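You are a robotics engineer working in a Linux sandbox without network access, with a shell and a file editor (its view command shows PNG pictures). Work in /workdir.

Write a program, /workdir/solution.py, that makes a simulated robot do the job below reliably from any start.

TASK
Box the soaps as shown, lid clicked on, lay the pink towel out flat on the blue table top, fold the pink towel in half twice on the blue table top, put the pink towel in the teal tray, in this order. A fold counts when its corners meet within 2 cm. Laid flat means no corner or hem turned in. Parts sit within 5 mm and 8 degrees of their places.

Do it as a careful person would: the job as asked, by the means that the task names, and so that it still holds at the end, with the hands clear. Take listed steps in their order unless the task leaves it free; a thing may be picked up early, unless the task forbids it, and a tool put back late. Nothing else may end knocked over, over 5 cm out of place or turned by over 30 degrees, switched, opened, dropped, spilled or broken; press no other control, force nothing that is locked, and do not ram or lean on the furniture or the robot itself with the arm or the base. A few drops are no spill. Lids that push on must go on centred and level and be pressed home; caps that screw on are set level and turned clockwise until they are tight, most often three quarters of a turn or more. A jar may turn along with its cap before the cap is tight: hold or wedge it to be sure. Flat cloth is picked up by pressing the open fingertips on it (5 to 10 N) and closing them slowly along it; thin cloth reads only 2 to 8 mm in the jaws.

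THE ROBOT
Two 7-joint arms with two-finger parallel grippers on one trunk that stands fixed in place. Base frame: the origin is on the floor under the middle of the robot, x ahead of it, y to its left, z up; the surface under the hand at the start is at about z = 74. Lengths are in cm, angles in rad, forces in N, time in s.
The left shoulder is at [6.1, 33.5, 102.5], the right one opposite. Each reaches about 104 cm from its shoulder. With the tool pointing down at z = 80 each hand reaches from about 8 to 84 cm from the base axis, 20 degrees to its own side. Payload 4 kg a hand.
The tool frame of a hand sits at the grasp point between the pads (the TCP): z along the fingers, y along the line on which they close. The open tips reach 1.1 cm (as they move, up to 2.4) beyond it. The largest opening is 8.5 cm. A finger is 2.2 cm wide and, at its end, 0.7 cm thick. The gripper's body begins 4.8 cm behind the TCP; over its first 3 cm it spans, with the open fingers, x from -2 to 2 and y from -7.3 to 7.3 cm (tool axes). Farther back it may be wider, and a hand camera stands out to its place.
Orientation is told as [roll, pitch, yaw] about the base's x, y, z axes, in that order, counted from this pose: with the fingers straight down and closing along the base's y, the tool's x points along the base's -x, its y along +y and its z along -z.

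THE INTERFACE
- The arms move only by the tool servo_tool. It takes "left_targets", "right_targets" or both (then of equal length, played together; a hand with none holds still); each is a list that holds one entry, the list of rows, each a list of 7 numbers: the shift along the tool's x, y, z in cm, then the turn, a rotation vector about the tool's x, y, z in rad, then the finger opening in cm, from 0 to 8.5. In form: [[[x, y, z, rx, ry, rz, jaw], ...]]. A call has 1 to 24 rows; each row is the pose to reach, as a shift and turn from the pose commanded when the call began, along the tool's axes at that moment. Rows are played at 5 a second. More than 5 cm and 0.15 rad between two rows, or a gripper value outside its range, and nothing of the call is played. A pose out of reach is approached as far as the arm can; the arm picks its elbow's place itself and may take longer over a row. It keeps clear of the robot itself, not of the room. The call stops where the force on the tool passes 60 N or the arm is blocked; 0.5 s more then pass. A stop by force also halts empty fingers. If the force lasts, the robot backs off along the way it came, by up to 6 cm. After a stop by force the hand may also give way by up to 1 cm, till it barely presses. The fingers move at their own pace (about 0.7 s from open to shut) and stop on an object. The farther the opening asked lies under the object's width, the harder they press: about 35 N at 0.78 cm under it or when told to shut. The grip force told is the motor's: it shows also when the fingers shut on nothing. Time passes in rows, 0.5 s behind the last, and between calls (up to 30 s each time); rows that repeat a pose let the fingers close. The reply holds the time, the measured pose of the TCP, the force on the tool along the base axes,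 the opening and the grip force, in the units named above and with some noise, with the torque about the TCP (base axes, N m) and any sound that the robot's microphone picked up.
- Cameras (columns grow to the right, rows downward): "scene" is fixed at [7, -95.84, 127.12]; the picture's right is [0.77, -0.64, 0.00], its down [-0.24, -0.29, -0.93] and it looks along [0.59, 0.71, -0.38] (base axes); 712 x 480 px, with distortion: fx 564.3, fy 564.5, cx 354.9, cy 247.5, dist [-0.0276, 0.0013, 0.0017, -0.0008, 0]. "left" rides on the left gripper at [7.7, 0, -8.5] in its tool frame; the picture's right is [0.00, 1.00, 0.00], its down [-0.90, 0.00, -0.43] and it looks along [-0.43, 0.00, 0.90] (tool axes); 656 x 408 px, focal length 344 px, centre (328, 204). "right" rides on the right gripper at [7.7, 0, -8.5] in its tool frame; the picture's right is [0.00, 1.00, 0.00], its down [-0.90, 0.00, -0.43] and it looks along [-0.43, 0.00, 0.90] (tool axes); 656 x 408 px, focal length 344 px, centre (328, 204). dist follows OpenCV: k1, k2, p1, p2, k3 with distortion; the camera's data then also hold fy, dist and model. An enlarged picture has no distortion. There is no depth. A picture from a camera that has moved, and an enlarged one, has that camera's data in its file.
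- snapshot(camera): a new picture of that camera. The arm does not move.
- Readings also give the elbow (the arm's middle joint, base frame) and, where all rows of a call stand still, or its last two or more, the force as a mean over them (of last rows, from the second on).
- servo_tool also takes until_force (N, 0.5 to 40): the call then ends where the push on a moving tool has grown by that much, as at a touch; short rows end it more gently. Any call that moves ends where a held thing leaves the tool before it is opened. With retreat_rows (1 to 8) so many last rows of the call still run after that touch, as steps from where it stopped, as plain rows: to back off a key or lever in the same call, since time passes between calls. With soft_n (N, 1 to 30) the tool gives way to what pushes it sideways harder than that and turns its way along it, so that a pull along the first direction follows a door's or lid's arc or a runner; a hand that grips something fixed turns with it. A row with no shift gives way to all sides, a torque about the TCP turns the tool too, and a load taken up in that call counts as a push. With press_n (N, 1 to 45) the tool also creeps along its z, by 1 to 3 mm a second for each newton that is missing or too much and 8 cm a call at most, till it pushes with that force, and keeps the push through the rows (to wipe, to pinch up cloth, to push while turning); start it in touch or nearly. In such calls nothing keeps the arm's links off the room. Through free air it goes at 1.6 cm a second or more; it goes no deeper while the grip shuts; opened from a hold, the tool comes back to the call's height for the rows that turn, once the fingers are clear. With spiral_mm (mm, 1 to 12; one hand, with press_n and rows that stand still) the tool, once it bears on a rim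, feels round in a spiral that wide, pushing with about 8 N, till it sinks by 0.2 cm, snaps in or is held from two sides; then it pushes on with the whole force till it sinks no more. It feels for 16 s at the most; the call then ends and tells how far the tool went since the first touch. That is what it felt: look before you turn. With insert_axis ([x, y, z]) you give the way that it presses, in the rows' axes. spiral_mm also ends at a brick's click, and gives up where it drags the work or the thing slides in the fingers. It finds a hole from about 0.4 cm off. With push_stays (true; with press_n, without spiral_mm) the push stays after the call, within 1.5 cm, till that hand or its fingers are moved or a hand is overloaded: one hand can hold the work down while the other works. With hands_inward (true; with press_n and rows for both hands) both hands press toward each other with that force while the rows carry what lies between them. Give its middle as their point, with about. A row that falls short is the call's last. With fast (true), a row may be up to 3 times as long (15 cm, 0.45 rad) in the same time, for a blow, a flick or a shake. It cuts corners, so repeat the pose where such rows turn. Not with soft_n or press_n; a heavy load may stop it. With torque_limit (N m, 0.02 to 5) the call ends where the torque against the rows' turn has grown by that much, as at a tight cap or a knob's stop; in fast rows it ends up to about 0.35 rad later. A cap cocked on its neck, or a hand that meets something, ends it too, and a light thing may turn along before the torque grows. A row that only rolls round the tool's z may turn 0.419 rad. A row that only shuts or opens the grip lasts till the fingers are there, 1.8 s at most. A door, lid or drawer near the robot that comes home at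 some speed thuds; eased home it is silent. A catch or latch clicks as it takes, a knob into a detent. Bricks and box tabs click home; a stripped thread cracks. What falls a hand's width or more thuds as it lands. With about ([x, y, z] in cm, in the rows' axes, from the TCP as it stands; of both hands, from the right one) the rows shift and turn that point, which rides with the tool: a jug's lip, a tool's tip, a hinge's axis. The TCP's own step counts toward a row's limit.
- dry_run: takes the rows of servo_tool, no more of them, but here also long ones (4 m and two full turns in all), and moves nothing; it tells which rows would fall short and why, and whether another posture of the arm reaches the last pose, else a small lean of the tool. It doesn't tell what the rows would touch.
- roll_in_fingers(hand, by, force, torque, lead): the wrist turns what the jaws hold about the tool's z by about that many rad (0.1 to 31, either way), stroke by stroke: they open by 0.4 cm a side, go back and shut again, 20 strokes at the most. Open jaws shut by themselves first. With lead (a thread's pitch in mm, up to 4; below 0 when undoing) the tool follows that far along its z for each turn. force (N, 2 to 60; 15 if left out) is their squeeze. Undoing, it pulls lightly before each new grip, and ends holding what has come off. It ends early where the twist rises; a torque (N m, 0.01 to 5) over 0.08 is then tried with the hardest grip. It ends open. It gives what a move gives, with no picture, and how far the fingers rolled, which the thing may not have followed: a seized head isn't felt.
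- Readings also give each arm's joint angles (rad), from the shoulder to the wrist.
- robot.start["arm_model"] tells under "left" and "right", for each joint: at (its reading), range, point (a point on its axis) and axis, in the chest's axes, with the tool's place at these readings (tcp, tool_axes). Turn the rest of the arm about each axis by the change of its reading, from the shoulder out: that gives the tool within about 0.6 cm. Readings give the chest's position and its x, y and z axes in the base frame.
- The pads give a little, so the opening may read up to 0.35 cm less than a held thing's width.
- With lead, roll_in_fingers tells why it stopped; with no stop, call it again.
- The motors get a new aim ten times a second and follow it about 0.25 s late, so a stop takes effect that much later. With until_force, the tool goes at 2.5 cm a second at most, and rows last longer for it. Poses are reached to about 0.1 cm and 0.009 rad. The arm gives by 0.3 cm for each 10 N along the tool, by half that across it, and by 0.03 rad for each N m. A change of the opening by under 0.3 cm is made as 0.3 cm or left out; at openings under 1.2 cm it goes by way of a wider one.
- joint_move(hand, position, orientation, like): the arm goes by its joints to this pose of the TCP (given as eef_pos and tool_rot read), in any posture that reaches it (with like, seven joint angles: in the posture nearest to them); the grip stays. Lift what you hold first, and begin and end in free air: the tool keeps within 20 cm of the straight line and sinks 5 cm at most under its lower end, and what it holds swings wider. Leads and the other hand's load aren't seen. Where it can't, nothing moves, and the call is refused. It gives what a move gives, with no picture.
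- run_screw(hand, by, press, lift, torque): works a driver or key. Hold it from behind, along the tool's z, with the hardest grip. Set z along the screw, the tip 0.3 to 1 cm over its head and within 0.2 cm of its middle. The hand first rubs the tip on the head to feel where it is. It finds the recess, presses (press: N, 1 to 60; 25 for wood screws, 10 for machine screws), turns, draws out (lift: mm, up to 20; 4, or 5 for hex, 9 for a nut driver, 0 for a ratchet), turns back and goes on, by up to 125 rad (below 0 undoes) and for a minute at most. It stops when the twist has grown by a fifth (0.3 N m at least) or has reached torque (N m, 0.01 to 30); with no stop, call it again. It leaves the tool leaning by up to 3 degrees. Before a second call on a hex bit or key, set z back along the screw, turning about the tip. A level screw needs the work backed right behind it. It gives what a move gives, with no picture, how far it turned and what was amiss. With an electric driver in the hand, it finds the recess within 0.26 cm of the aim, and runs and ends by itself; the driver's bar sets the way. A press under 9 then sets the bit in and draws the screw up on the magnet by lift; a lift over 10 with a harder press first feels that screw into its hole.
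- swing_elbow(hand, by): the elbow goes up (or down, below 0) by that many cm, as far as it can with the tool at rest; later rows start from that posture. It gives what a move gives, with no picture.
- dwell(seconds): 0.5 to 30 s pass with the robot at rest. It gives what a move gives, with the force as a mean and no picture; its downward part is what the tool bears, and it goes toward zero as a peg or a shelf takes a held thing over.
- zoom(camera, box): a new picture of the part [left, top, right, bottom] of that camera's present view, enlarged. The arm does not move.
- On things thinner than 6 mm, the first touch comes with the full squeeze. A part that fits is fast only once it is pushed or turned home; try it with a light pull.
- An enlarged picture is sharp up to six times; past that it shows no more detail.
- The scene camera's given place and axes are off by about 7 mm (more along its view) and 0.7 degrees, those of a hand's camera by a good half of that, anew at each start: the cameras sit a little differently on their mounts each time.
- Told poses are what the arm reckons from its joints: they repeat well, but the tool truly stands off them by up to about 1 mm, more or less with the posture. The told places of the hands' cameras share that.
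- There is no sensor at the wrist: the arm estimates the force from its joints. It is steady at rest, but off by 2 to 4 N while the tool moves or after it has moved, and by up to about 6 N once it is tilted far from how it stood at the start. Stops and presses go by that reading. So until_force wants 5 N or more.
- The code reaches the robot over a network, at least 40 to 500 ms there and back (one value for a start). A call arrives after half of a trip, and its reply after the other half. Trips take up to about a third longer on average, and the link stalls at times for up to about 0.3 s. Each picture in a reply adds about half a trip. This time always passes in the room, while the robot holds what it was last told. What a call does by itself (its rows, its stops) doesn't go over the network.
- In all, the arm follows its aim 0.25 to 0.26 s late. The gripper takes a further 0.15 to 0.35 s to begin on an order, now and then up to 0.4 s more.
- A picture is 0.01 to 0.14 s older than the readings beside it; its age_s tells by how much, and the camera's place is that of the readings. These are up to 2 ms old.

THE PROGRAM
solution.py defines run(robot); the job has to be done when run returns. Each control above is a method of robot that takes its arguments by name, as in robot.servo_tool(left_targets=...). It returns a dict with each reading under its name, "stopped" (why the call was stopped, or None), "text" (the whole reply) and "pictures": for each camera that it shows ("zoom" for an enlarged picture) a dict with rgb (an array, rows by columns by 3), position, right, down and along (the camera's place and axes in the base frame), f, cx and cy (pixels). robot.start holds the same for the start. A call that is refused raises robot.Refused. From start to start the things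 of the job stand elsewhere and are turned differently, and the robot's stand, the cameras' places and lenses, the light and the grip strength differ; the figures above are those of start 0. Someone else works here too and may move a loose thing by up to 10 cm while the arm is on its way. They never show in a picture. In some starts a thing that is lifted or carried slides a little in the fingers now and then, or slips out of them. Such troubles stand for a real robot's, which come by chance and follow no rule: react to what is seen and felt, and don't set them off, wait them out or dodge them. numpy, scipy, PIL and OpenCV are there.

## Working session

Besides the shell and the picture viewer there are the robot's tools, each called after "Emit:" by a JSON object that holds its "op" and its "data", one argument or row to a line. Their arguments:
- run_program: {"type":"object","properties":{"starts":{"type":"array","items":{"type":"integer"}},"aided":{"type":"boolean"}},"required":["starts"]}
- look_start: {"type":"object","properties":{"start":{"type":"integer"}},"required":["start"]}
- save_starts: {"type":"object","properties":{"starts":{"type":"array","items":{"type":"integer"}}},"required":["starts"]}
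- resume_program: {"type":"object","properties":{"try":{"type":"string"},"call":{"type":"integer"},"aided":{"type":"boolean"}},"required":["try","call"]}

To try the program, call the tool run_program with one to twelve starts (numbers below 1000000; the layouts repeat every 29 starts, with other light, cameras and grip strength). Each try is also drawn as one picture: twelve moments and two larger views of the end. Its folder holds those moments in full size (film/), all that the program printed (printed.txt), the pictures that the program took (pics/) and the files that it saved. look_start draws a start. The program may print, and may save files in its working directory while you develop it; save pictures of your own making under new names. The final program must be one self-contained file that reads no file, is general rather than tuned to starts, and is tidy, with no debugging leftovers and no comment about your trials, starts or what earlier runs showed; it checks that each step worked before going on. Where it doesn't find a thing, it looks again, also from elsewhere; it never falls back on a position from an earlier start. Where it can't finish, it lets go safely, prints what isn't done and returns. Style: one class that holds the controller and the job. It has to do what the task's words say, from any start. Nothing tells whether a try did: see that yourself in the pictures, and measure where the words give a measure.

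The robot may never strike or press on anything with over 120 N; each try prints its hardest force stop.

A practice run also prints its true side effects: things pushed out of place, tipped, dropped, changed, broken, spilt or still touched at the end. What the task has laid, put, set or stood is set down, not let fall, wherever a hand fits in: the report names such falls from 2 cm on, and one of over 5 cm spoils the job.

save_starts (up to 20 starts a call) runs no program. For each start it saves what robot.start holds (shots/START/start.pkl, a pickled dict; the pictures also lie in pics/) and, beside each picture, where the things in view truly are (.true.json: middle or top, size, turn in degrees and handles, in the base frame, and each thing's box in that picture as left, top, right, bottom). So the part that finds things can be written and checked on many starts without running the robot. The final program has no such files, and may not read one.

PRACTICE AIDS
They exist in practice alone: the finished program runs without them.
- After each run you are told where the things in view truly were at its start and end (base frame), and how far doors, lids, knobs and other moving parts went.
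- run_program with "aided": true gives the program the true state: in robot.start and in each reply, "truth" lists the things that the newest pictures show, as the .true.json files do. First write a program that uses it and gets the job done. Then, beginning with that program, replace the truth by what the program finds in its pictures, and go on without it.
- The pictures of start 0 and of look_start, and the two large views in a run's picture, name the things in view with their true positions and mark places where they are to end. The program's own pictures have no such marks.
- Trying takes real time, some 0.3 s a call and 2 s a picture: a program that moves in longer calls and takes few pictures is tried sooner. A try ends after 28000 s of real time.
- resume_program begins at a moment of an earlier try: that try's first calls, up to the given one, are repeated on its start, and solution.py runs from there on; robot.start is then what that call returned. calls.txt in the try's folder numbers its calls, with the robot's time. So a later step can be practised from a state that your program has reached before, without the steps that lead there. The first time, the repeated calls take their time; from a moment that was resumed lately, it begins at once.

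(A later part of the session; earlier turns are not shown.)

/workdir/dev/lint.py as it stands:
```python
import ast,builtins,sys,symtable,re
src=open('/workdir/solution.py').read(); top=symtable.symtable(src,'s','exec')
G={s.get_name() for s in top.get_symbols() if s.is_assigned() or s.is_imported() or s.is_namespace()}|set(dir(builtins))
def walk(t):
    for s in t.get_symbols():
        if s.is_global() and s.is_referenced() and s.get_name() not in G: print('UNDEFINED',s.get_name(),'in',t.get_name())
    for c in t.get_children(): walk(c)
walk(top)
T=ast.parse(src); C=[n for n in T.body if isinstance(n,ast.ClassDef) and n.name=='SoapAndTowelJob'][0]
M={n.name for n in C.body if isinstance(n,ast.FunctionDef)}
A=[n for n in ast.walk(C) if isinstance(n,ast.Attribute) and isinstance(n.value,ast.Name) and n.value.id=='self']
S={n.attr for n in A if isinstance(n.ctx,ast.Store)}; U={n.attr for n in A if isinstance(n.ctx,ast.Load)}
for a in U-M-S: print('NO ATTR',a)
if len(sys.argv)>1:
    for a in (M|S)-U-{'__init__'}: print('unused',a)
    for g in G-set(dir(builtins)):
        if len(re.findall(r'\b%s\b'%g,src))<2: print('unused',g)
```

```bash
cd /workdir && cat src/f_soap.py
```

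```text
    # ------------------------------------------------------------------ handling parts

    def grasp_yaw(self, part, point, jaw):
        """Of the two ways round to hold a part there, the one that is clear and easy for the wrist."""
        easy = self.easy_yaw("left", point)
        first = nearest(yaw_of(part.frame) + GRIPS.get(part.kind, GRIPS["lid"]).yaw, easy, PI)
        yaws = [yaw for yaw in (first, first - PI, first + PI) if abs(yaw - easy) < 2.5]
        return max(yaws, key=lambda yaw: min(1.0, self.hand_room(point, yaw, UPRIGHT, jaw, besides=[part], cloth=False)))

    def grasp(self, part):
        """The pose in which to take the part, and how much room the hand has there."""
        grip = GRIPS.get(part.kind, GRIPS["lid"])
        middle = carry(part.frame, [0, 0, grip.tips])
        point = middle + [0, 0, tip_length(grip.tight + 0.8)]
        yaw = self.grasp_yaw(part, point, grip.wide)
        for jaw in (grip.wide, grip.wide - 0.6, grip.wide - 1.2):
            room = self.hand_room(point, yaw, UPRIGHT, jaw, besides=[part, self.dish if self.is_in_dish(part) else None])
            if room > 0.5:
                break
        return Record(point=point, yaw=yaw, jaw=jaw,
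                      possible=room > 0.1 and self.reaches("left", [*point[:2], HOVER]))

    def is_in_dish(self, part):
        return (abs(carry(np.linalg.inv(self.dish.frame), part.frame[:3, 3])[:2]) < (8, 4)).all()

    def refit(self, view, thing):
        """Puts the thing where this view shows it, at or near its last place; tells whether it is there."""
        before = thing.frame
        slacks = [ON_TABLE] if thing.kind in ("dish", "tray", "box") else [ON_TABLE, ASKEW]
        for searching in (False, True):
            others = [other for other in self.loose if other is not thing and other.kind == thing.kind]
            starts = [found.frame for found in self.spot([view], thing.kind, 2, before[:3, 3])] if searching else [before]
            for start in sorted(starts, key=lambda start: np.linalg.norm((start - before)[:2, 3])):
                if searching and any(np.linalg.norm((start - other.frame)[:2, 3]) < 2 for other in others):
                    continue
                thing.frame = start
                for slack in slacks:
                    self.fit([view], [thing], slack, (16, 8, 4, 2))
                    if thing.match > 0.62 and thing.visible > 0.35:
                        return True
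        thing.frame = before
        return False

    def hover(self, part):
        """Looks at the part from close above till it is where the hand is; tells whether it was found."""
        if carry(np.linalg.inv(self.leaflet), part.frame[:3, 3])[0] > -14:
            self.check_leaflet()
        for _ in range(4):
            grasp = self.grasp(part)
            point = [*grasp.point[:2], HOVER]
            self.rise("left", HOVER)
            if self.reaches("left", point) and self.hand_room(point, grasp.yaw, UPRIGHT, OPEN, cloth=False) > 0.3:
                self.travel("left", point, grasp.yaw, jaw=OPEN)
                self.view = self.look("left")
            else:
                self.view = self.overlook("left", point, 107, 0.55)
            if not self.refit(self.view, part):
                self.view = self.overlook("left", point)
                if not self.refit(self.view, part):
                    return False
            elif np.linalg.norm(part.frame[:2, 3] - point[:2]) < 1.5:
                return True
        return False

    def fetch_near(self, part):
        """Finds the part and, where the hand cannot get round it, first slides it to where it can."""
        for _ in range(3):
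            if not self.hover(part):
                return False
            if self.grasp(part).possible:
                return True
            self.slide(part)
        return False

    def footprint(self, part, place):
        size = KINDS[part.kind].size
        x, y = np.meshgrid(np.linspace(-0.5, 0.5, 9) * size[0], np.linspace(-0.5, 0.5, 3) * size[1])
        return carry(place, np.stack([x.ravel(), y.ravel(), np.full(x.size, 0.5)], axis=1))

    def free_at(self, part, place):
        """The room round a part that lay there, the table's edges counted."""
        points = self.footprint(part, place)
        return min(self.room(points, [part]).min(), points[:, 0].min() - self.table.near,
                   self.table.left - points[:, 1].max())

    def slide(self, part):
        """Draws a part to the nearest free place within reach, with the shut fingertips on its top."""
        start, goals = part.frame, []
        cramped = min(self.free_at(part, start), 1.0) - 0.3
        for angle in np.arange(0, 2 * PI, PI / 12):
            for distance in np.arange(1.5, 30, 1.5):
                place = shifted(start, heading(angle) * distance)
                if self.free_at(part, place) < cramped:
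                    break
                part.frame = place
                if self.free_at(part, place) > 2.0 and self.reaches("left", place[:3, 3] + [2, 0, 10]) \
                        and self.grasp(part).possible:
                    goals.append([*heading(angle) * distance, 0])
                    break
        part.frame = start
        if not goals:
            raise RuntimeError(f"the {part.kind} cannot be got at")
        shift = np.array(min(goals, key=np.linalg.norm))
        top = carry(start, [2.0, 0, 0.5] if part.kind == "grid" else [0, 0, KINDS[part.kind].size[2]])
        lean = self.lean_to_reach("left", top + [0, 0, 7])
        point = top - tip_length(0) * tool_axes(0, lean)[:, 2]
        easy = self.easy_yaw("left", point)
        yaw = max(easy + np.array([0, 0.5, -0.5, 1, -1, 1.57, -1.57, 2.1, -2.1]), key=lambda yaw: min(
            [2.0] + [self.hand_room(point + share * shift, yaw, lean, 0, besides=[part], cloth=False)
                     for share in (0, 0.5, 1)]))
        above = point + [0, 0, 4]
        self.travel("left", above + [0, 0, 3], yaw, self.lean_to_reach("left", above + [0, 0, 3]), 0)
        self.go("left", dict(at=point + [0, 0, 1.5], lean=lean))
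        self.go("left", dict(at=point - [0, 0, 2.2 if part.kind == "dish" else 0.8]), pace=0.4, until_force=5)
        self.go("left", dict(by=shift), pace=0.8, press_n=6)
        self.go("left", dict(by=[0, 0, 5]))
        part.frame = shifted(start, shift)

    def pick(self, part):
        """Takes the part up and tells whether it is held."""
        if not self.fetch_near(part):
            return False
        grasp = self.grasp(part)
        self.go("left", dict(at=[*grasp.point[:2], max(grasp.point[2] + 3.5, TABLE + 7)], yaw=grasp.yaw, lean=UPRIGHT,
                             jaw=grasp.jaw), rows=3, rest=2)
        self.go("left", dict(at=grasp.point), pace=0.5, until_force=9)
        if self.position("left")[2] > grasp.point[2] + 0.5:
            self.rise("left", HOVER)
            return False
        self.go("left", dict(jaw=GRIPS[part.kind].tight), rows=4, rest=3)
        self.grip = np.linalg.inv(self.tool("left")) @ part.frame
        self.grip[1, 3] = 0
        self.grip[:3, :3] = Rotation.align_vectors(
            [[0, 1, 0], [0, 0, 1]], [np.round(self.grip[1, :3]), self.grip[2, :3]], [np.inf, 1])[0].as_matrix()
        self.held = part
        self.grip_seen = self.see_held(self.grip)[0]
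        if not self.holds_part():
            return False
        if np.linalg.norm((self.grip_seen - self.grip)[:3, 3]) > 0.45:
            self.grip = self.grip_seen
        part.frame = self.tool("left") @ self.grip
        return self.lift_held()

    def carry_height(self, part):
        return TABLE + (1.2 if part.kind == "box" else CARRY + 0.4 * (part.kind == "lid"))

    def shift_held(self, place, yaw=None, **options):
        """Moves the held part to this frame, or that frame turned half round; tells whether it got there.

        With a yaw for the hand it is a long way, which leads round what stands there.
        """
        wanted = self.pose("left")[3] if yaw is None else yaw
        tools = [place @ nudge([0, 0, 0, 0, 0, half]) @ np.linalg.inv(self.grip) for half in (0, PI)]
        tool = min(tools, key=lambda tool: abs(nearest(yaw_and_lean(tool[:3, :3])[0] - wanted, 0)))
        turned, lean = yaw_and_lean(tool[:3, :3])
        if yaw is None:
            arrived = self.go("left", dict(at=tool[:3, 3], yaw=turned, lean=lean), **options)
        else:
            arrived = self.travel("left", tool[:3, 3], turned, lean, besides=[self.dish], pace=2.5)
        self.held.frame = self.tool("left") @ self.grip
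        return arrived

    def lift_held(self, height=None):
        """Holds the part level where it is, at this height or the one for carrying."""
        part = self.held
        level = lying(part.frame[:2, 3], yaw_of(part.frame), height or self.carry_height(part))
        return abs(level - part.frame).max() < 0.15 or self.shift_held(level, pace=1.5)

    def placing_yaw(self, place):
        return self.grasp_yaw(Record(kind=self.held.kind, frame=place), place[:3, 3] + [0, 0, 3], self.jaw["left"])

    def bring_over(self, place, yaw):
        """Carries the held part to this frame, low, but over the towel if that lies on the way."""
        passed = np.linspace(self.held.frame[:3, 3], place[:3, 3], 12)[2:-2, None, :2]
        reach = np.hypot(*KINDS[self.held.kind].size[:2]) / 2
        if len(self.cloth) and np.linalg.norm(passed - self.cloth, axis=2).min() < reach - 3.5:
            return self.lift_held(TABLE + 7) and self.shift_held(raised(place, TABLE + 7), yaw) and self.shift_held(place)
        return self.shift_held(place, yaw)

    def see_held(self, grip):
        """The held part's frame in the tool's, as a new view has it, and that view."""
        part, view = self.held, self.look("left")
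        part.frame = self.tool("left") @ grip
        slack = [0.1, 0.7, 0.7, 0.15, 0.01, 0.01] if part.kind == "grid" else [0.7, 0.05, 0.7, 0.01, 0.15, 0.01]
        self.fit([view], [part], np.array(slack), (30, 15, 7, 3, 2))
        return np.linalg.inv(self.tool("left")) @ part.frame, view

    def holds_part(self):
        return self.held.match > 0.5 and abs(self.width("left") - GRIPS[self.held.kind].width) < 0.25

    def inspect_held(self):
        """Follows how the part has slid in the fingers. Gives a view without it, or None where it is gone."""
        part, (seen, view) = self.held, self.see_held(self.grip_seen)
        slip = np.linalg.inv(self.grip_seen) @ seen
        if not self.holds_part() or np.linalg.norm(slip[:3, 3]) > 2.5:
            return None
        if Rotation.from_matrix(slip[:3, :3]).magnitude() < 0.07:
            slip[:3, :3] = np.eye(3)
        if np.linalg.norm(slip[:3, 3]) < 0.17:
            slip[:3, 3] = 0
        self.grip, self.grip_seen = self.grip @ slip, self.grip_seen @ slip
        for piece in KINDS[part.kind].pieces:
            self.hide(view, carry(part.frame, piece), 0.15)
        part.frame = self.tool("left") @ self.grip
        return view

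    def let_go(self):
        """Opens the fingers where they are and draws them up."""
        part, self.held = self.held, None
        part.frame = self.tool("left") @ self.grip
        self.go("left", dict(jaw=GRIPS[part.kind].loose), rows=3, rest=2)
        self.go("left", dict(by=[0, 0, 2.5]), dict(at=[*self.position("left")[:2], max(HOVER, self.position("left")[2] + 3)]), pace=1.5)

    def lower_held(self, place):
        """Lowers the held part to this frame till it touches; gives how far above it that was."""
        self.lift_held()
        self.shift_held(raised(place, self.held.frame[2, 3]), pace=2, rows=2, rest=1)
        self.shift_held(place, pace=0.4, until_force=7)
        return self.held.frame[2, 3] - place[2, 3]

    def put_aside(self):
        """Sets the held part down on the nearest free spot."""
        part = self.held
        places = [lying(part.frame[:2, 3] + heading(angle) * distance, yaw_of(part.frame))
                  for distance in range(0, 30, 3) for angle in np.arange(0, 2 * PI, PI / 6)]
        free = (place for place in places if self.free_at(part, place) > 3 and self.reaches("left", place[:3, 3] + [0, 0, 10]))
        place = next(free, places[0])
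        self.lower_held(raised(place, TABLE - 0.3))
        self.let_go()

    # ------------------------------------------------------------------ the soap box

    def box_soaps(self):
        for name, seat in [("grid", GRID_SEAT)] + [("soap", seat) for seat in SOAP_SEATS] + [("lid", LID_SEAT)]:
            self.install(name, seat)
            self.seated.append((name, seat))

    def install(self, name, seat):
        for attempt in range(6):
            parts = [part for part in self.loose if part.kind == name]
            if not parts or not self.fetch_dish(first=not self.seated or attempt > 0):
                self.look_round()
                continue
            part = min(parts, key=lambda part: np.linalg.norm((part.frame - self.dish.frame)[:2, 3]))
            if self.pick(part) and self.insert(seat):
                self.let_go()
                if self.close_lid(part) if name == "lid" else self.sits(part, seat):
                    self.loose = [other for other in self.loose if other is not part]
                    return
            else:
                if self.held is not None:
                    self.put_aside() if self.inspect_held() else self.let_go()
                self.look_round()
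        raise RuntimeError(f"the {name} does not sit in its place")

    def fetch_dish(self, first):
        """Sees to it that the dish is known closely and stands where the hand can work over it."""
        return not first and self.grasp(self.dish).possible or self.keeping_ends(self.fetch_near, self.dish)

    def keeping_ends(self, find, *arguments):
        """Runs a search for the dish so that its ends keep their names."""
        before = yaw_of(self.dish.frame)
        found = find(*arguments)
        self.dish.frame = lying(self.dish.frame[:2, 3], nearest(yaw_of(self.dish.frame), before, PI))
        return found

    def insert(self, seat):
        """Carries the held part to the dish and lowers it into its seat; tells whether it went in."""
        for _ in range(4):
            before = self.dish.frame
            self.bring_over(*self.lookout(before @ nudge([*seat, 0, 0, 0])))
            view = self.inspect_held()
            if view is None or not self.keeping_ends(self.follow_dish, view) or not self.grasp(self.dish).possible:
                return False
            change = np.linalg.inv(before) @ self.dish.frame
            if np.linalg.norm(change[:2, 3]) > 1 or abs(yaw_of(change)) > 0.12:
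                continue
            if np.linalg.norm(change[:2, 3]) < 0.3 and abs(yaw_of(change)) < 0.025:
                self.dish.frame = before @ lying(change[:2, 3] / 2, yaw_of(change) / 2, 0)
            if self.seat_held(self.dish.frame @ nudge([*seat, 0, 0, 0])):
                return True
            self.lift_held()
        return False

    def lookout(self, seat):
        """Where to hold the part near this seat so that it does not hide the dish, and the hand's yaw."""
        part, place = self.held, raised(seat, self.carry_height(self.held))
        yaw = self.placing_yaw(place)
        if part.kind == "grid":
            return shifted(place, 6 * heading(yaw)), yaw
        sides = [place @ nudge([0, side, 0, 0, 0, 0]) for side in (9.5, -9.5)]
        return max(sides, key=lambda side: (self.reaches("left", side[:3, 3] + [0, 0, 4]), min(self.free_at(part, side), 3),
                                            -np.linalg.norm((side - part.frame)[:2, 3]))), yaw

    def seat_held(self, place):
        """Lowers the held part into this seat, feeling round where it meets the rim; tells whether it is in."""
        if self.held.kind == "soap":
            # The fingertips stay over the rim, which is narrower than they stand.
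            tips = carry(np.linalg.inv(self.grip), [0, 0, tip_length(self.width("left"))])[2]
            return self.lower_held(raised(place, max(place[2, 3] + 0.1, TABLE + 2.35 - tips))) < 0.45
        gap = self.lower_held(raised(place, place[2, 3] - 0.1))
        self.sounds = ""
        for feeling in ({}, dict(spiral_mm=5)):
            if 0.7 < gap < 2.5:
                self.go("left", {}, rows=5, press_n=8, **feeling)
                self.held.frame = self.tool("left") @ self.grip
                gap = (self.held.frame - place)[2, 3]
        if gap < 0.7 and self.held.kind == "lid":
            self.go("left", {}, rows=8, press_n=20)
        return gap < 0.7

    def follow_dish(self, view):
        """Finds the dish from the loaded hand, if need be by looking round low over the table."""
        if self.refit(view, self.dish):
            return True
        start, views = self.held.frame, [view]
        for step in ([7, 7], [7, -7], [-7, -7], [-7, 7]):
            place = shifted(start, step)
            if self.reaches("left", place[:3, 3] + [0, 0, 4]) and self.free_at(self.held, place) > 0:
                self.shift_held(place, pace=2.5)
                views.append(self.inspect_held())
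                if views[-1] is None:
                    return False
                for found in self.spot(views, "dish", 1, self.dish.frame[:3, 3]):
                    self.dish.frame = found.frame
                    return True
        return False

    def sits(self, part, seat):
        """Looks whether the part lies level in its seat."""
        self.go("left", dict(at=[*self.dish.frame[:2, 3], HOVER], jaw=OPEN, lean=UPRIGHT), rest=1)
        self.view = self.look("left")
        if not self.keeping_ends(self.refit, self.view, self.dish) and not self.keeping_ends(self.hover, self.dish):
            return False
        place = part.frame = self.dish.frame @ nudge([*seat, 0, 0, 0])
        if part.kind == "grid":
            ridge = np.array([[[0, y, 2.75] for y in np.linspace(-1.8, 1.8, 12)]])
            return max(self.vote([self.view], ["white"], carry(place, ridge + [x, 0, 0])).mean() for x in (-0.2, 0, 0.2)) > 0.4
        self.fit([self.view], [part], ON_TABLE / 10, (8, 4, 2))
        off = np.linalg.inv(place) @ part.frame
        return part.match > 0.6 and (abs(off[:2, 3]) < 0.5).all() and abs(yaw_of(off)) < 0.12

    def close_lid(self, lid):
        """Presses the lid home with the fingertips till it has clicked."""
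        for along, force in ((0, 28), (4.5, 28), (-4.5, 28), (0, 40)):
            if "snap" in self.sounds or "click" in self.sounds:
                self.dish = Record(kind="box", frame=self.dish.frame)
                return True
            top = carry(self.dish.frame, [along, 0, 4.0 + tip_length(0)])
            self.go("left", dict(at=top + [0, 0, 3], jaw=0), rows=4, rest=2)
            self.go("left", dict(at=top), pace=0.4, until_force=6)
            self.go("left", {}, rows=8, press_n=force)
            self.go("left", dict(by=[0, 0, 3]))
        return False

    def park_box(self):
        """Takes the shut box by its lid to the side of the towel's place; the dish must come along."""
        box, edge = self.dish, self.lane + TOWEL[0] / 2
        place = lying((self.table.near + 17, min(self.table.left - 6, edge + 13)), 0)
        for _ in range(4):
            if not self.hover(box):
                self.dish = box = next(iter(self.spot(self.views_round(), "box", 1)), box)
            elif self.footprint(box, box.frame)[:, 1].min() > min(edge + 8, place[1, 3] - 4.5):
                return
            elif self.pick(box):
                self.bring_over(raised(place, self.carry_height(box)), self.placing_yaw(place))
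                if self.inspect_held():
                    self.lower_held(raised(place, TABLE - 0.3))
            if self.held is not None:
                self.let_go()
        raise RuntimeError("the box is in the towel's way")
```

```bash
cd /workdir && cat src/g_towel_eye.py src/h_towel.py src/i_fold.py src/j_tray.py
```

```text
    # ------------------------------------------------------------------ seeing the towel

    def see_towel(self, height=TABLE + 0.5, overhang=0.0):
        """The towel's outline at this height, from as many views as it takes to see all of it."""
        cells = self.cells((self.table.near - overhang, -60), (self.table.near + 52, self.table.left), height)
        search = [(self.table.near + 18, y) for y in (0, 25, -18)]
        views, target = [], self.cloth.mean(axis=0) if len(self.cloth) else search[0]
        for _ in range(5):
            views.append(self.overlook("left", (target[0] + 1, max(target[1], -15)), 115))
            towel = self.trace_towel(views, cells)
            if towel is not None and towel.unseen is None:
                break
            target = search[len(views) % 3] if towel is None else towel.unseen
        if towel is None:
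            raise RuntimeError("the towel is not to be seen")
        self.cloth = towel.area
        cells[..., 2] = TABLE + 3.5
        towel.tray, towel.box = (
            cells[::2, ::2][ndimage.binary_opening(self.vote(views, [colour], cells) > 0.5, iterations=4)[::2, ::2], :2]
            for colour in ("teal", "yellow"))
        self.clutter = np.concatenate([towel.tray, towel.box])
        return towel

    def trace_towel(self, views, cells):
        """The outline (anticlockwise, CELL apart), how sharply it turns, and where stripes end on it."""
        pink = ndimage.binary_opening(self.vote(views, ["pink"], cells) > 0)
        mask = cv2.morphologyEx(pink.astype(np.uint8), cv2.MORPH_CLOSE, np.ones((9, 9))) > 0
        mask = ndimage.binary_fill_holes(largest(mask & (self.vote(views, ["blue", "teal"], cells) <= 0)))
        if mask.sum() * CELL ** 2 < 60:
            return None
        cut = ndimage.binary_dilation(mask, iterations=2) & (self.vote(views, [], cells) == 0)
        border = max(cv2.findContours(mask.astype(np.uint8), cv2.RETR_EXTERNAL, cv2.CHAIN_APPROX_NONE)[0], key=len)
        border = ndimage.gaussian_filter1d(cells[border[::-1, 0, 1], border[::-1, 0, 0], :2], 1.0, axis=0, mode="wrap")
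        border = border if cv2.contourArea(border.astype(np.float32), True) > 0 else border[::-1]
        run = np.r_[0, np.cumsum(np.linalg.norm(np.diff(border, axis=0), axis=1))]
        outline = np.stack([np.interp(np.arange(0, run[-1], CELL), run, part) for part in border.T], axis=1)
        before, after = outline - np.roll(outline, 9, axis=0), np.roll(outline, -9, axis=0) - outline
        bend = nearest(bearing(after.T) - bearing(before.T), 0)
        inward = heading(bearing(before.T) + (bend + PI) / 2).T
        outline -= inward * CELL / 2
        probes = np.pad(outline[:, None] + inward[:, None] * np.array([[0.7], [1.1], [1.5]]), ((0, 0), (0, 0), (0, 1)),
                        constant_values=cells[0, 0, 2])
        redness = np.max([np.where(self.sample(view.hidden, pixels, 1.0) < 0.5,
                                   self.sample(np.log(view.rgb[..., 0] / view.rgb[..., 1]), pixels), -1)
                          for view in views for pixels in [self.project(view, probes)]], axis=0).mean(axis=1)
        pale, count = ndimage.label(ndimage.uniform_filter1d(redness, 3) < 0.6 * np.median(redness))
        return Record(outline=outline, bend=bend, inward=inward, area=cells[::4, ::4][mask[::4, ::4], :2],
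                      stripes=[int(np.flatnonzero(pale == k + 1).mean()) for k in range(count)],
                      unseen=cells[cut, :2].mean(axis=0) if cut.sum() > 4 else None, views=views)

    @staticmethod
    def likeliest_hem(towel, suspects):
        """The two outline points, anticlockwise, that are likeliest the corners of one hem, rather of a long one.

        They are sharp, a hem's length apart with the stripe half way, and not near points that have let down before.
        """
        bend, count = towel.bend, len(towel.outline)
        peaks = np.flatnonzero((bend == ndimage.maximum_filter1d(bend, 21, mode="wrap")) & (bend > 0.3))

        def worth(ends):
            length, *marks = (np.array([ends[1], *towel.stripes]) - ends[0]) % count * CELL
            halves = np.array([99.0] + [part for mark in marks if mark < length for part in (mark, length - mark)])
            size = max(np.exp(-((halves - 0.49 * hem) / 2) ** 2).max() - ((length - 0.96 * hem) / 7) ** 2 - dislike
                       for hem, dislike in zip(TOWEL, (0, 0.9)))
            passed = bend[peaks][((peaks - ends[0]) % count * CELL < length) & (peaks != ends[0])]
            doubts = sum(np.linalg.norm(towel.outline[end] - point) < 5.5 for end in ends for point in suspects)
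            return 1.5 * np.minimum(bend[list(ends)], 1.45).sum() + size - np.maximum(passed - 0.6, 0).sum() - 0.5 * doubts

        return max(itertools.permutations(peaks, 2), key=worth)

    @staticmethod
    def quadrangle(towel):
        """The outline as four sides between its corners: near left, near right, far right, far left.

        Each corner lies where the last stretches of its two hems meet; gaps tell how much cloth is missing there.
        """
        outline, count = towel.outline, len(towel.outline)
        box = cv2.boxPoints(cv2.minAreaRect(outline.astype(np.float32))).astype(float)
        box = box[np.argsort((bearing((box - box.mean(axis=0)).T) - PI / 2) % (2 * PI))]
        tips = [int(np.argmax(outline @ (unit(box[k] - box[k - 1]) + unit(box[k] - box[k - 3])))) for k in range(4)]
        corners, stray = [], 0.0
        for tip, following in zip(tips, tips[1:] + tips[:1]):
            hems = [outline[(tip + way * np.arange(4, 22)) % count] for way in (-1, 1)]
            normals = np.array([np.linalg.svd(hem - hem.mean(axis=0))[2][1] for hem in hems])
            offsets = [normal @ hem.mean(axis=0) for normal, hem in zip(normals, hems)]
            corner = np.linalg.lstsq(normals, offsets, rcond=None)[0]
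            corners.append(corner if np.linalg.norm(corner - outline[tip]) < 1.5 else outline[tip])
            side = np.roll(outline, -tip, axis=0)[:(following - tip) % count + 1] - outline[tip]
            stray = max(stray, abs(side @ leftward(unit(side[-1]))).max())
        corners = np.array(corners)
        return Record(corners=corners, gaps=np.linalg.norm(corners - outline[tips], axis=1), stray=stray,
                      bends=towel.bend[tips], sides=np.linalg.norm(np.roll(corners, -1, axis=0) - corners, axis=1))

    # ------------------------------------------------------------------ handling cloth

    @staticmethod
    def hem_bite(point, inward, yaw, depth=2.3, lean=0.1):
        """A bite on a hem: the inner finger stays at this depth while the outer one scoops the hem up against it.

        A bite has the hand's yaw, lean and opening, and where the TCP is with the fingers open and with them shut.
        """
        anchor, jaw = point + depth * inward, depth + 2.2
        open_, shut = (anchor - inward * (tip_length(gap) * math.sin(lean) + gap / 2 * math.cos(lean)) for gap in (jaw, 0.5))
        return Record(open=open_, shut=shut, jaw=jaw, lean=inward * lean, yaw=nearest(bearing(inward) + PI / 2, yaw, PI))

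    def bite_room(self, bite):
        return self.hand_room([*bite.open, TABLE + tip_length(bite.jaw)], bite.yaw, bite.lean, bite.jaw,
                              besides=[self.tray, self.dish], cloth=False)

    def pinch(self, bites, force, height):
        """Presses the open fingertips on the cloth and shuts them; gives the hands that have caught nothing."""
        for hand, bite in bites.items():
            self.rise(hand, 86)
            self.travel(hand, [*bite.open, 86], bite.yaw, bite.lean, bite.jaw)
        self.move({hand: [dict(at=[*bite.open, height])] for hand, bite in bites.items()}, pace=1.5, until_force=12)
        self.move({hand: [{}] for hand in bites}, rows=12, press_n=force)
        for rows in (int(min(bite.jaw for bite in bites.values()) / 0.37), 5, 5):
            if self.move({hand: [dict(at=[*bite.shut, self.position(hand)[2] + 0.1], jaw=0)] for hand, bite in bites.items()},
                         rows=rows, rest=2, press_n=force):
                break
        self.move({hand: [dict(by=[0, 0, 1.5])] for hand in bites}, rows=2, rest=1)
        empty = [hand for hand in bites if not self.hold_cloth([hand])]
        if empty:
            self.release(bites)
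        return empty

    def hold_cloth(self, hands):
        return all(self.width(hand) > 0.12 for hand in hands)

    def lead(self, ways, **options):
        """Moves hands that hold cloth through their waypoints; tells whether they still hold it."""
        for _ in range(3):
            if self.move(ways, **options) or not self.hold_cloth(ways):
                break
            ways = {hand: way[-1:] for hand, way in ways.items()}
        return self.hold_cloth(ways)

    def release(self, hands, jaw=4.0):
        self.move({hand: [dict(jaw=jaw)] for hand in hands}, rows=4, rest=2)
        self.move({hand: [dict(by=[0, 0, 2]), dict(by=[0, 0, 7])] for hand in hands}, pace=2)

    def stroke(self, strokes, force, top):
        """Slides cloth under the shut fingertips. Each hand is given a point on it and a shift."""
        for hand, (point, _) in strokes.items():
            self.rise(hand, 86)
            self.travel(hand, [*point, 86], -SIDE[hand] * PI / 2, self.lean_to_reach(hand, [*point, 86]), 0)
        self.move({hand: [dict(at=[*point, top + 3])] for hand, (point, _) in strokes.items()}, pace=2)
        self.move({hand: [{}] for hand in strokes}, rows=int(4 * (top - TABLE)) + 6, press_n=force)
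        self.move({hand: [dict(by=[*shift, 0])] for hand, (_, shift) in strokes.items()}, pace=0.4, rest=1, press_n=force)
        self.move({hand: [dict(by=[0, 0, 1.5]), dict(by=[0, 0, 6])] for hand in strokes}, pace=2)

    # ------------------------------------------------------------------ laying the towel out

    def find_tray(self):
        views = [self.overlook("right", self.tray.frame[:2, 3])]
        for y in (-45, -25):
            if self.refit(views[-1], self.tray):
                return
            views.append(self.overlook("right", (self.table.near + 22, y), 112))
        for tray in self.spot(views, "tray", 1):
            self.tray = tray
            return
        raise RuntimeError("the tray is not to be seen")

    def make_room(self, towel):
        """Keeps the towel's lane clear of the tray, and takes the box out of it; tells whether it was out."""
        tray, box = (spots[spots[:, 0] < self.far_line() + 4, 1] for spots in (towel.tray, towel.box))
        self.lane = max(self.lane, tray.max(initial=-99) + 5 + TOWEL[0] / 2)
        if box.min(initial=99) > self.lane + TOWEL[0] / 2 + 5:
            return True
        self.clutter = towel.tray
        self.park_box()
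        return False

    def far_line(self):
        """Where the far hem is to lie: the near one on the table, and room for the hands before the leaflet."""
        foot = carry(self.leaflet, np.linspace(*LEAFLET_HULL[:2], 15))
        front = foot[abs(foot[:, 1] - self.lane) < TOWEL[0] / 2 + 4, 0].min(initial=200)
        return self.table.near + np.clip(front - 2.8 - self.table.near, 30.3, 33.5)

    def spread_towel(self):
        """Lays the towel out by two corners and smooths it, over and over till it is flat; gives its corners."""
        tugs, suspects = 0, []
        for _ in range(16):
            self.stand_by("right")
            if not tugs:
                self.check_leaflet()
            towel = self.see_towel()
            shape = self.quadrangle(towel)
            if tugs and self.is_spread(shape, 1.0):
                return shape.corners
            if not self.make_room(towel):
                continue
            if tugs < 2 and self.is_spread(shape, 3.2):
                self.smooth_out(shape.corners)
                tugs += 1
            else:
                tugs, suspects = 0, self.take_and_lay(towel, suspects)
        raise RuntimeError("the towel does not lie flat")

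    @staticmethod
    def is_spread(shape, slack):
        """Whether the outline has the towel's size and four whole corners."""
        return (abs(shape.sides - np.tile(TOWEL, 2) - 0.3).max() < slack and shape.gaps.max() < 0.6 + slack / 5
                and shape.stray < 1 + slack / 2)

    def take_and_lay(self, towel, suspects):
        """One try at laying the towel out; gives the points that are not to be trusted as corners next time."""
        ends = self.likeliest_hem(towel, suspects)
        first, last = towel.outline[list(ends)]
        # With the corners one behind the other, the hand on their side takes the far one.
        hands = HANDS if (first - last) @ [0.3 * np.sign(first[1] + last[1]), 1] > 0 else HANDS[::-1]
        bites = {}
        for hand, end, way in zip(hands, ends, (1, -1)):
            misses = sum(np.linalg.norm(towel.outline[end] - point) < 3 for point in suspects)
            choices = [self.corner_bite(hand, towel, end, way, pointed) for pointed in (True, False)]
            bites[hand] = choices[(misses + (towel.bend[end] < 1.7)) % 2]
        cramped = [bite for bite in bites.values() if self.bite_room(bite) < 0.7]
        if cramped:
            self.draw_clear(towel, cramped[0].open)
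            return []
        empty = self.pinch(bites, 7.5, TABLE + 5.5)
        if empty:
            return suspects + [point for hand, point in zip(hands, (first, last)) if hand in empty]
        self.lay_out(bites)
        left, right = (self.position(hand)[:2] for hand in HANDS)
        return [] if np.linalg.norm(left - right) < TOWEL[1] else 2 * [left, right]

    def corner_bite(self, hand, towel, end, way, pointed):
        """A bite across a pointed corner, or on the hem that runs this way round from a square one.

        Its heading is the hand's yaw once the hem is stretched from left to right, and its ease the turn
        with which the corner lies down square.
        """
        point, facing = towel.outline[end], -SIDE[hand] * PI / 2
        if pointed:
            line = towel.inward[end]
            bite = Record(open=point + 1.6 * line, shut=point + 1.6 * line, jaw=5.5, lean=UPRIGHT, ease=PI / 4)
        else:
            line = unit(towel.outline[(end + 16 * way) % len(towel.outline)] - towel.outline[(end + 4 * way) % len(towel.outline)])
            bite = self.hem_bite(point + 1.8 * line, way * leftward(line), 0)
            bite.ease = 0.0
        swing, easy = nearest(bearing(line) - facing, 0), self.easy_yaw(hand, point)
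        bite.heading = min((facing, facing + PI), key=lambda yaw: max(abs(nearest(yaw, easy) + swing - easy), 2.2))
        bite.yaw = bite.heading + swing
        if not self.reaches(hand, [*point, 86], bite.lean):
            bite.lean = self.lean_to_reach(hand, [*point, 86])
            bite.open, bite.shut = bite.open - 2.2 * bite.lean, bite.shut - 2.2 * bite.lean
        return bite

    def draw_clear(self, towel, corner):
        """Slides the heap toward the middle of its lane, away from what this corner lies against."""
        middle = towel.area.mean(axis=0)
        way = unit(np.array([self.table.near + 17, self.lane]) - corner)
        self.stroke({"left": ((2 * middle + corner) / 3, 7 * way)}, 6, TABLE + 4)

    def lay_out(self, bites):
        """Hangs the stretched towel over the table's edge and draws it up onto the top."""
        def both(*stations):
            return {hand: [dict(at=[self.table.near + x, self.lane + SIDE[hand] * half, z], lean=(lean, 0),
                                yaw=bite.heading - SIDE[hand] * bite.ease * eased) for x, z, lean, eased in stations]
                    for hand, bite in bites.items()}

        half = np.clip(np.linalg.norm(self.position("left") - self.position("right")), 26, 30) / 2
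        self.lead({hand: [dict(by=[0, 0, 12], lean=self.lean_to_reach(hand, self.position(hand) + [0, 0, 12]))] for hand in HANDS})
        self.lead(both((16, 111, 0.2, 0)))
        slack = None
        while half < 23.5 and self.hold_cloth(HANDS):
            half += 0.7
            self.lead(both((16, 111, 0.2, 0)), rest=2)
            pull = (self.reading["right_force"][1] - self.reading["left_force"][1]) / 2
            slack = pull if slack is None else min(slack, pull)
            if pull > min(slack + 2.5, 5):
                break
        half -= 0.3
        reach = self.far_line() - self.table.near - 3.5
        self.lead(both((-2, 110, 0, 0)), pace=2.5)
        self.lead(both((-2, 92, 0, 0), (5, 86, 0, 0), (15, 80, 0, 0), (24, 78, 0, 0.4), (reach, 77.2, 0, 1)), pace=2.5)
        self.move({hand: [{}] for hand in HANDS}, rows=5, press_n=5)
        self.move({hand: [dict(jaw=6)] for hand in HANDS}, rows=12, press_n=5)
        self.release(HANDS, 6)
        self.cloth = np.array([[self.far_line() - TOWEL[1] / 2, self.lane]])

    def smooth_out(self, corners):
        """Draws the far corners outward under the shut fingertips, which pulls ridges flat."""
        strokes = {}
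        for hand, k in zip(HANDS, (3, 2)):
            outward = unit(unit(corners[k] - corners[k - 1]) + unit(corners[k] - corners[k - 3]))
            strokes[hand] = corners[k] - 1.8 * outward, [np.clip(self.far_line() - corners[k, 0], 0.8, 6), 1.8 * SIDE[hand]]
        self.stroke(strokes, 4, TABLE + 0.6)

    # ------------------------------------------------------------------ folding

    def fold_over(self, bites, goals, rise, landing):
        """Carries the pinched hem over in an arc and lets it go there."""
        self.lead({hand: [dict(at=[*bite.shut + (goals[hand] - bite.shut) * share, landing + rise * math.sin(PI * share)],
                               lean=bite.lean * (1 - share)) for share in np.linspace(0, 1, 9)[1:]]
                   for hand, bite in bites.items()}, pace=2)
        V['peek']('over')
        self.release(bites, 5)

    def fold_forward(self, corners):
        """Lays the far hem on the near one."""
        along, v = unit(corners[1] - corners[0]), V['f1']
        bites, goals = {}, {}
        for hand, far, near in zip(HANDS, corners[[3, 2]], corners[:2]):
            inward = unit(near - far)
            bites[hand] = self.hem_bite(far + 1.6 * SIDE[hand] * unit(corners[2] - corners[3]), inward, -SIDE[hand] * PI / 2)
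            goals[hand] = near + (1.6 - v['taut']) * SIDE[hand] * along - v['short'] * inward + V['shear'] * along
        held = not self.pinch(bites, 8, TABLE + 4.5)
        if held:
            self.fold_over(bites, goals, 9, TABLE + 3.7)
        self.stand_by("right")
        return held

    def fold_sideways(self, corners):
        """Lays the left end on the right one."""
        start, end, v = corners[[0, 3]].mean(axis=0), corners[1:3].mean(axis=0), V['f2']
        inward = unit(end - start)
        bites = {"left": self.hem_bite(start, inward, PI, v['d'], 0.2)}
        if not self.pinch(bites, 8, TABLE + 5.2):
            self.fold_over(bites, {"left": end - v['short'] * inward}, 12, TABLE + 4.8)
            return True

    # ------------------------------------------------------------------ into the tray

    def push_to_edge(self):
        """Pushes the folded towel from behind till its near side overhangs the table; gives its corners."""
        for _ in range(4):
            corners = self.quadrangle(self.see_towel(TABLE + 1.4, 9)).corners
            near, far = corners[:2].mean(axis=0), corners[2:].mean(axis=0)
            missing = near[0] - self.table.near + OVERHANG
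            if missing < 0.7:
                return corners
            low = TABLE + tip_length(OPEN) + 0.3
            slant = nearest(bearing(corners[3] - corners[2]) + PI / 2, PI, PI)
            self.travel("left", [far[0] + 3, far[1], 86], slant, jaw=OPEN)
            self.go("left", dict(at=[far[0] + 3, far[1], low]), pace=1.2, until_force=10)
            self.go("left", dict(at=[far[0] + 1.1 - missing, far[1], low], yaw=PI), pace=0.6, rest=1)
            self.go("left", dict(by=[1.2, 0, 0.3]), dict(by=[0, 0, 8]), pace=2)
        raise RuntimeError("the folded towel does not slide to the table's edge")

    @staticmethod
    def scoop_pose(finger, yaw, jaw, lean=0.6):
        """The waypoint at which a hand that leans this way has its upper fingertip at this point."""
        axis = tool_axes(0, heading(yaw) * lean)[:, 2]
        across = np.array([*heading(yaw) * math.cos(lean), math.sin(lean)])
        return dict(at=np.asarray(finger) - across * max(jaw, 1.0) / 2 - axis * tip_length(jaw), yaw=yaw - PI / 2,
                    lean=heading(yaw) * lean, jaw=jaw)

    def take_folded(self, corners):
        """Takes all layers of the overhanging side between the fingers and lifts them; tells whether they hang."""
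        hem = 0.4 * corners[0] + 0.6 * corners[1]
        finger = np.array([hem[0] + OVERHANG + 0.6, hem[1], TABLE + 1.9])
        self.stand_by("left")
        self.go("right", self.scoop_pose(finger + [4, -12, 18], 0, 6.2, 0.3), self.scoop_pose(finger + [-4, 0, 8], 0, 6.2))
        self.go("right", self.scoop_pose(finger + [-2, 0, 3], 0, 6.2), pace=2, until_force=15)
        self.go("right", self.scoop_pose(finger, 0, 6.2), pace=0.6, until_force=10)
        V['peek']('at')
        for _ in range(3):
            if self.go("right", *[self.scoop_pose(finger, 0, jaw) for jaw in np.linspace(self.jaw["right"], 0, 7)[1:]], rows=2, rest=2):
                break
        V['peek']('shut')
        return self.lead({"right": [self.scoop_pose(finger + step, 0, 0) for step in ([1, 0, 4], [4, 0, 9], [7, 0, 15])]}, pace=1.5)

    def lay_in_tray(self, corners):
        """Lowers the hanging towel into the tray, far side first, and draws the fingers out from it."""
        def pose(x, z, jaw=0.0, lean=0.6):
            yaw = nearest(yaw_of(self.tray.frame), 0, PI)
            return self.scoop_pose(carry(lying(self.tray.frame[:2, 3], yaw, 0), [x, aside, z]), yaw, jaw, lean)

        aside = -0.1 * np.linalg.norm(corners[1] - corners[0])
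        end = OVERHANG + 0.6 - np.linalg.norm(corners[2:].mean(axis=0) - corners[:2].mean(axis=0)) / 2
        V['peek']('hang')
        for _ in range(3):
            before = self.tray.frame
            self.lead({"right": [pose(2, TABLE + 18, lean=0.25)]}, pace=2)
            view = self.look("right")
            view.hidden |= ndimage.binary_dilation(ndimage.binary_opening(view.masks["pink"]), iterations=6)
            if self.refit(view, self.tray) and np.linalg.norm((self.tray.frame - before)[:2, 3]) < 2:
                break
        self.lead({"right": [pose(4, TABLE + 16), pose(4, TRAY_FLOOR + 11)]}, pace=1.5)
        V['peek']('touch')
        self.lead({"right": [pose(2, TRAY_FLOOR + 8), pose(end + 1.5, TRAY_FLOOR + 4), pose(end, TRAY_FLOOR + 2.1)]}, pace=1.0)
        V['peek']('laid')
        self.go("right", pose(end + 1.8, TRAY_FLOOR + 3.5, 3.2), rows=4, rest=3)
        V['peek']('open')
        self.go("right", pose(end - 1.2, TRAY_FLOOR + 4.5, 3.2), pose(end - 3.5, TRAY_FLOOR + 8, 3.2), pace=0.8)
        self.rise("right", 90)
```

```bash
cd /workdir && cat mk.sh lg.sh; cat dev/run_towel.py; cat dev/s_c.py; ls dev
```

```text
#!/bin/bash
# mk.sh [dev files...]   (no args: final plain build)
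cd /workdir
if [ -z "$1" ]; then cat src/*.py > solution.py; else cat src/*.py dev/proxy.py "$@" > solution.py; fi
python3 dev/lint.py && wc -l solution.py
#!/bin/bash
# lg.sh run [grep -v pattern]
for d in /workdir/runs/$1*; do echo "== $d"; grep -v "see_towel\|fold_\|smooth_\|DUMP\|settle_post\|put_in_tray\|lay_out\|spread_towel\|${2:-zzzz}" $d/log.txt | sed 's/, /,/g; s/quadrangle towel -> //; s/corners=//; s/ F\[[^]]*\]//g' | cut -c1-${W:-200}; done
def dump(j,P,name):
    _pk.dump({k:v for k,v in vars(j).items() if k not in('robot','view') and not callable(v)},open(name+'.pkl','wb')); log('DUMP',name,'call',P.n)
START=int(_os.getcwd().split('start')[-1].split('/')[0]) if 'start' in _os.getcwd() else -1
RUN=int(_os.path.basename(_os.getcwd())[:3]) if _os.path.basename(_os.getcwd())[:3].isdigit() else -1
def rel(P):
    C=np.array(P.T['pink towel'][0]['own_corners']); d=np.linalg.norm(C[:,None,:2]-C[:,:2],axis=2); return 'maxgap %.2f rel %s'%(d.max(),str(np.round(C[:,:2]-C[C[:,2].argmin(),:2],1).tolist()).replace(' ',''))
def resume(j,P):
    import glob
    runs,name=open('/workdir/tmp/resume.txt').read().split()
    f=[g for r in runs.split(',') for g in glob.glob('/workdir/runs/%s_start%d/%s.pkl'%(r,START,name))][0]
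    vars(j).update(_pk.load(open(f,'rb'))); P.R.update({k:v for k,v in j.reading.items() if k not in('pictures','truth','text','arm_model')}); log('resumed',f,_os.getcwd(),_time.strftime('%T')); return name
def peek(j,P,tag):
    P.snapshot(camera='scene'); log('   peek',tag,true_towel(P))
def run(robot):
    import traceback
    t0=_time.time(); P=Proxy(robot)
    robot.start.setdefault('chest position',[0,0,102.48]); j=SoapAndTowelJob(P)
    def hands(): return ' '.join('%s %s w%.2f F%s'%(h[0],np.round(j.pose(h)[:4],1).tolist(),j.width(h),j.reading[h+'_force']) for h in HANDS).replace(', ',',')
    def after(n):
        if n=='make_room': return 'lane %.1f near %.1f far %.1f '%(j.lane,j.table.near,j.far_line())
        if n=='see_towel': return '\n      '+true_towel(P)
        if n in('pinch','lay_out','take_folded'): return hands()
    trace(j,P,'settle_posture install slide look_round park_box make_room draw_clear take_folded lay_in_tray fold_forward fold_sideways put_in_tray see_towel quadrangle pinch smooth_out lay_out spread_towel'.split(),after)
    try:
        stage=resume(j,P) if robot.start.get('t',1)>0 else None
        STAGES(j,P,stage)
    except Exception: log(traceback.format_exc()); print(traceback.format_exc()[-200:])
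    log('END',_time.strftime('%T'),P.t,_time.time()-t0)
V=dict(shear=0.9,f1=dict(taut=0.6,short=1.0),f2=dict(d=2.8,short=0.7))
def C(P): return np.array(P.T['pink towel'][0]['own_corners'])
def order(P,c): return np.linalg.norm(c[:,None]-C(P)[:,:2],axis=2).argmin(1)
def tray(P): t=P.T['teal tray'][0]; return 'tray %s %s'%(t['centre'][:2],t['yaw'])
def STAGES(j,P,stage):
    V['peek']=lambda tag: peek(j,P,tag)
    f=j.see_towel; n=[0]
    def g(*a):
        n[0]+=1
        if n[0]>16: raise RuntimeError('enough')
        r=f(*a); log('     ',tray(P)); return r
    j.see_towel=g
    j.survey(); j.stand_by('right'); j.box_soaps(); dump(j,P,'boxed')
    c=j.spread_towel(); dump(j,P,'flat'); k=order(P,c)
    j.fold_forward(c)
    c=j.quadrangle(j.see_towel(75.1)).corners; dump(j,P,'half'); T=C(P)[k,:2]; log('HALF left',T[3]-T[0],'right',T[2]-T[1])
    j.overlook('left',c.mean(0),100); j.overlook('left',c[1],90)
    want=unit(T[1]-T[0])*0.9; F=(2,3,4,6)[START%4]
    j.stroke({'left':(T[3]+[3,-2.5],T[0]+want-T[3]+[-.5,0]),'right':(T[2]+[3,2.5],T[1]+want-T[2]+[.5,0])},F,TABLE+1.2); j.stand_by('right')
    c=j.quadrangle(j.see_towel(75.1)).corners; T2=C(P)[k,:2]; log('STROKED',F,'moved',T2-T,'left',T2[3]-T2[0],'right',T2[2]-T2[1])
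    j.fold_sideways(c)
    c=j.quadrangle(j.see_towel(75.6)).corners; dump(j,P,'quarter'); T=C(P)[k,:2]; log('QUARTER',rel(P),T-T[1])
    j.overlook('left',c.mean(0),100); j.overlook('left',c[1],90)
    d=T[1]-T[0]; d=d if np.linalg.norm(d)>.6 else np.array([0,-.8])
    j.stroke({'left':(T[0]+[3,3],d)},F,TABLE+2.4)
    c=j.quadrangle(j.see_towel(75.6)).corners; T2=C(P)[k,:2]; log('STROKED',d,'moved',T2-T,rel(P))
    j.find_tray(); j.stand_by('right')
    c=j.push_to_edge(); dump(j,P,'edge'); log('EDGE',j.table.near,rel(P))
    if j.take_folded(c):
        log('width',j.width('right')); j.lay_in_tray(c)
    j.overlook('right',j.tray.frame[:2,3],104); log(true_towel(P),rel(P),tray(P)); print(rel(P))
base0.py
cal.py
colstat.py
fn0.py
ik.py
lint.py
off.py
pk.py
proxy.py
qc.py
run_mount.py
run_soap.py
run_towel.py
s_a.py
s_b.py
s_c.py
s_fold.py
s_spread.py
tv.py
util.py
```

```bash
cd /workdir && cat dev/proxy.py dev/tv.py dev/pk.py; ls runs | tail -30; ls runs/033_start8 | head -30; cat start0/pics/000_scene.true.json 2>/dev/null | head -50
```

```text
# ---- dev proxy
import os as _os, pickle as _pk, time as _time
_LOG = open('log.txt', 'w')
def log(*a):
    _LOG.write(' '.join(str(np.round(x, 2).tolist()) if isinstance(x, np.ndarray) else '%.2f' % x if isinstance(x, float) else str(x) for x in a) + '\n'); _LOG.flush()
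class Proxy:
    def __init__(s, robot):
        s.r = robot; s.start = robot.start; s.Refused = robot.Refused; s.T = {}; s.shots = []; s.n = 0; s.R = {}; s.t = 0; s.see(robot.start)
    def see(s, r):
        seen = {}; s.R.update({k: v for k, v in r.items() if k not in ('pictures', 'truth', 'text', 'arm_model')})
        for t in r.get('truth', []): seen.setdefault(t['name'], []).append(t)
        s.T.update(seen); s.t = r.get('t', s.t)
        if r.get('pictures'):
            s.shots.append(dict(n=s.n, truth=r.get('truth'), cams=list(r['pictures']), reading=dict(s.R)))
            _pk.dump(s.shots, open('shots.pkl', 'wb'))
        x = {k[:44]: str(v)[:150] for k, v in r.items() if not any(w in k for w in ('eef_pos', 'tool_rot', '_force', '_torque', 'width', 'joint angles', 'elbow', 'chest', 'truth', 'pictures', 'text', 'mean force', 'arm_model', 'so far', 'allow a turn', 'taken')) and k != 't' and v is not None and 'as much as was asked' not in str(v)}
        if x: log('   ! #%d' % s.n, x['stopped'][11:70] if 'stopped' in x else x)
        return r
    def __getattr__(s, name):
        def f(**kw):
            s.n += 1
            return s.see(getattr(s.r, name)(**kw))
        return f
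def _fmt(a):
    if isinstance(a, Record) and hasattr(a, 'frame'):
        f = a.frame; return '%s(%.2f,%.2f,%.2f y%.1f t%.0f m%.2f v%.2f)' % (a.kind, *f[:3, 3], math.degrees(yaw_of(f)), math.degrees(math.acos(min(1, f[2, 2]))), getattr(a, 'match', 0), getattr(a, 'visible', 0))
    if isinstance(a, Record) and hasattr(a, 'outline'): return 'towel'
    if isinstance(a, Record): return 'view' if hasattr(a, 'masks') else '{' + ' '.join('%s=%s' % (k, _fmt(v)) for k, v in vars(a).items()) + '}'
    if isinstance(a, np.ndarray): return '' if a.shape == (4, 4) else str(np.round(a, 1).tolist()) if a.size < 13 else 'arr'
    if isinstance(a, (list, tuple)): return '[' + ','.join(_fmt(x) for x in a[:6]) + ']'
    if isinstance(a, dict): return '{' + ' '.join('%s:%s' % (k, _fmt(v)) for k, v in a.items()) + '}'
    return '%.2f' % a if isinstance(a, float) else '' if callable(a) else str(a)
def trace(j, P, names, after=None):
    depth = [0]
    def wrap(n):
        f = getattr(j, n)
        def g(*a, **k):
            depth[0] += 1
            try: r = f(*a, **k)
            finally: depth[0] -= 1
            log('%s#%d %.0fs %s %s -> %s' % (' ' * depth[0], P.n, P.t, n, '' if n in ('lead','lay_out','pinch') else ' '.join(map(_fmt, a)), _fmt(r)), after(n) or '' if after else '')
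            return r
        setattr(j, n, g)
    for n in names:
        if hasattr(j, n): wrap(n)
def true_parts(P):
    return ' '.join('%s(%s,%s,%s y%.0f t%s)' % (n.split()[-1], *t['centre'][:2], t['foot_top_z'][0], t['yaw'], t['tilt']) for n in ('soap dish', 'drain grid', 'green soap', 'soap dish lid') for t in P.T.get(n, []))
def true_towel(P):
    t = P.T.get('pink towel')
    if not t: return ''
    t = t[0]; return 'TRUE %s top %s open %s' % (str(t['own_corners']).replace(' ', ''), t['top_z'], t['lies_open'])
exec(open('/workdir/dev/off.py').read())
# tv.py statefile runs... : top views of the towel in the overhead pictures
ims=[]; R=int(os.environ.get('R',24)); s=int(os.environ.get('S',9)); last=int(os.environ.get('N',99))
for D in [d for a in sys.argv[1:] for d in sorted(glob.glob('/workdir/runs/%s*'%a))]:
    st=D.split('_')[-1]; f=sorted(glob.glob('/workdir/runs/*_%s/boxed.pkl'%st),key=lambda f:(os.path.getsize(f)>0,f.startswith(D),f))[-1]
    j=job(); vars(j).update(pickle.load(open(f,'rb'))); own=[]
    for p in runpics(D):
        t=[t for t in p.truth or [] if t['name']=='pink towel']
        if p.cam!='left' or p.n==0 or 'left_eef_pos' not in p.reading or p.reading['left_eef_pos'][2]<109: continue
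        v=dev(j,p); cells=j.cells((j.table.near,-60),(j.table.near+52,j.table.left),74.5); tw=j.trace_towel([v],cells)
        if tw is None: continue
        im=show_towel(j,v,tw,t[0]['own_corners'] if t else None,74.5,R,s); cv2.putText(im,'%s #%d %s'%(D[-11:],p.n,t[0]['lies_open'] if t else ''),(5,35),0,0.5,(255,255,255)); own.append(im)
    ims+=own[-last:]
mont(ims,min(len(ims),int(os.environ.get('C',4))),1)
exec(open('/workdir/dev/off.py').read())
# pk.py run first last x0 y0 x1 y1 : scene peeks (cropped)
D=glob.glob('/workdir/runs/%s'%sys.argv[1])[0]; a,b=int(sys.argv[2]),int(sys.argv[3]); box=[int(v) for v in sys.argv[4:8]] or [0,100,560,480]
P=[p for p in runpics(D) if p.cam==os.environ.get('CAM','scene')]; P=P[a:b or None]
mont([cv2.imread(p.f)[box[1]:box[3],box[0]:box[2]] for p in P],int(os.environ.get('C',3)),float(os.environ.get('S',1)))
022_start1
022_start2
022_start3
022_start4
023_start1
023_start2
023_start3
023_start4
024_start1
025_start1
026_start35
026_start6
026_start64
026_start93
027_start2
028_start2
029_start2
030_start2
031_start0
031_start5
031_start6
031_start7
032_start35
032_start6
032_start64
032_start93
033_start10
033_start11
033_start8
033_start9
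boxed.pkl
calls.txt
film
film.png
flat.pkl
half.pkl
log.txt
pics
printed.txt
quarter.pkl
shots.pkl
solution.py
```

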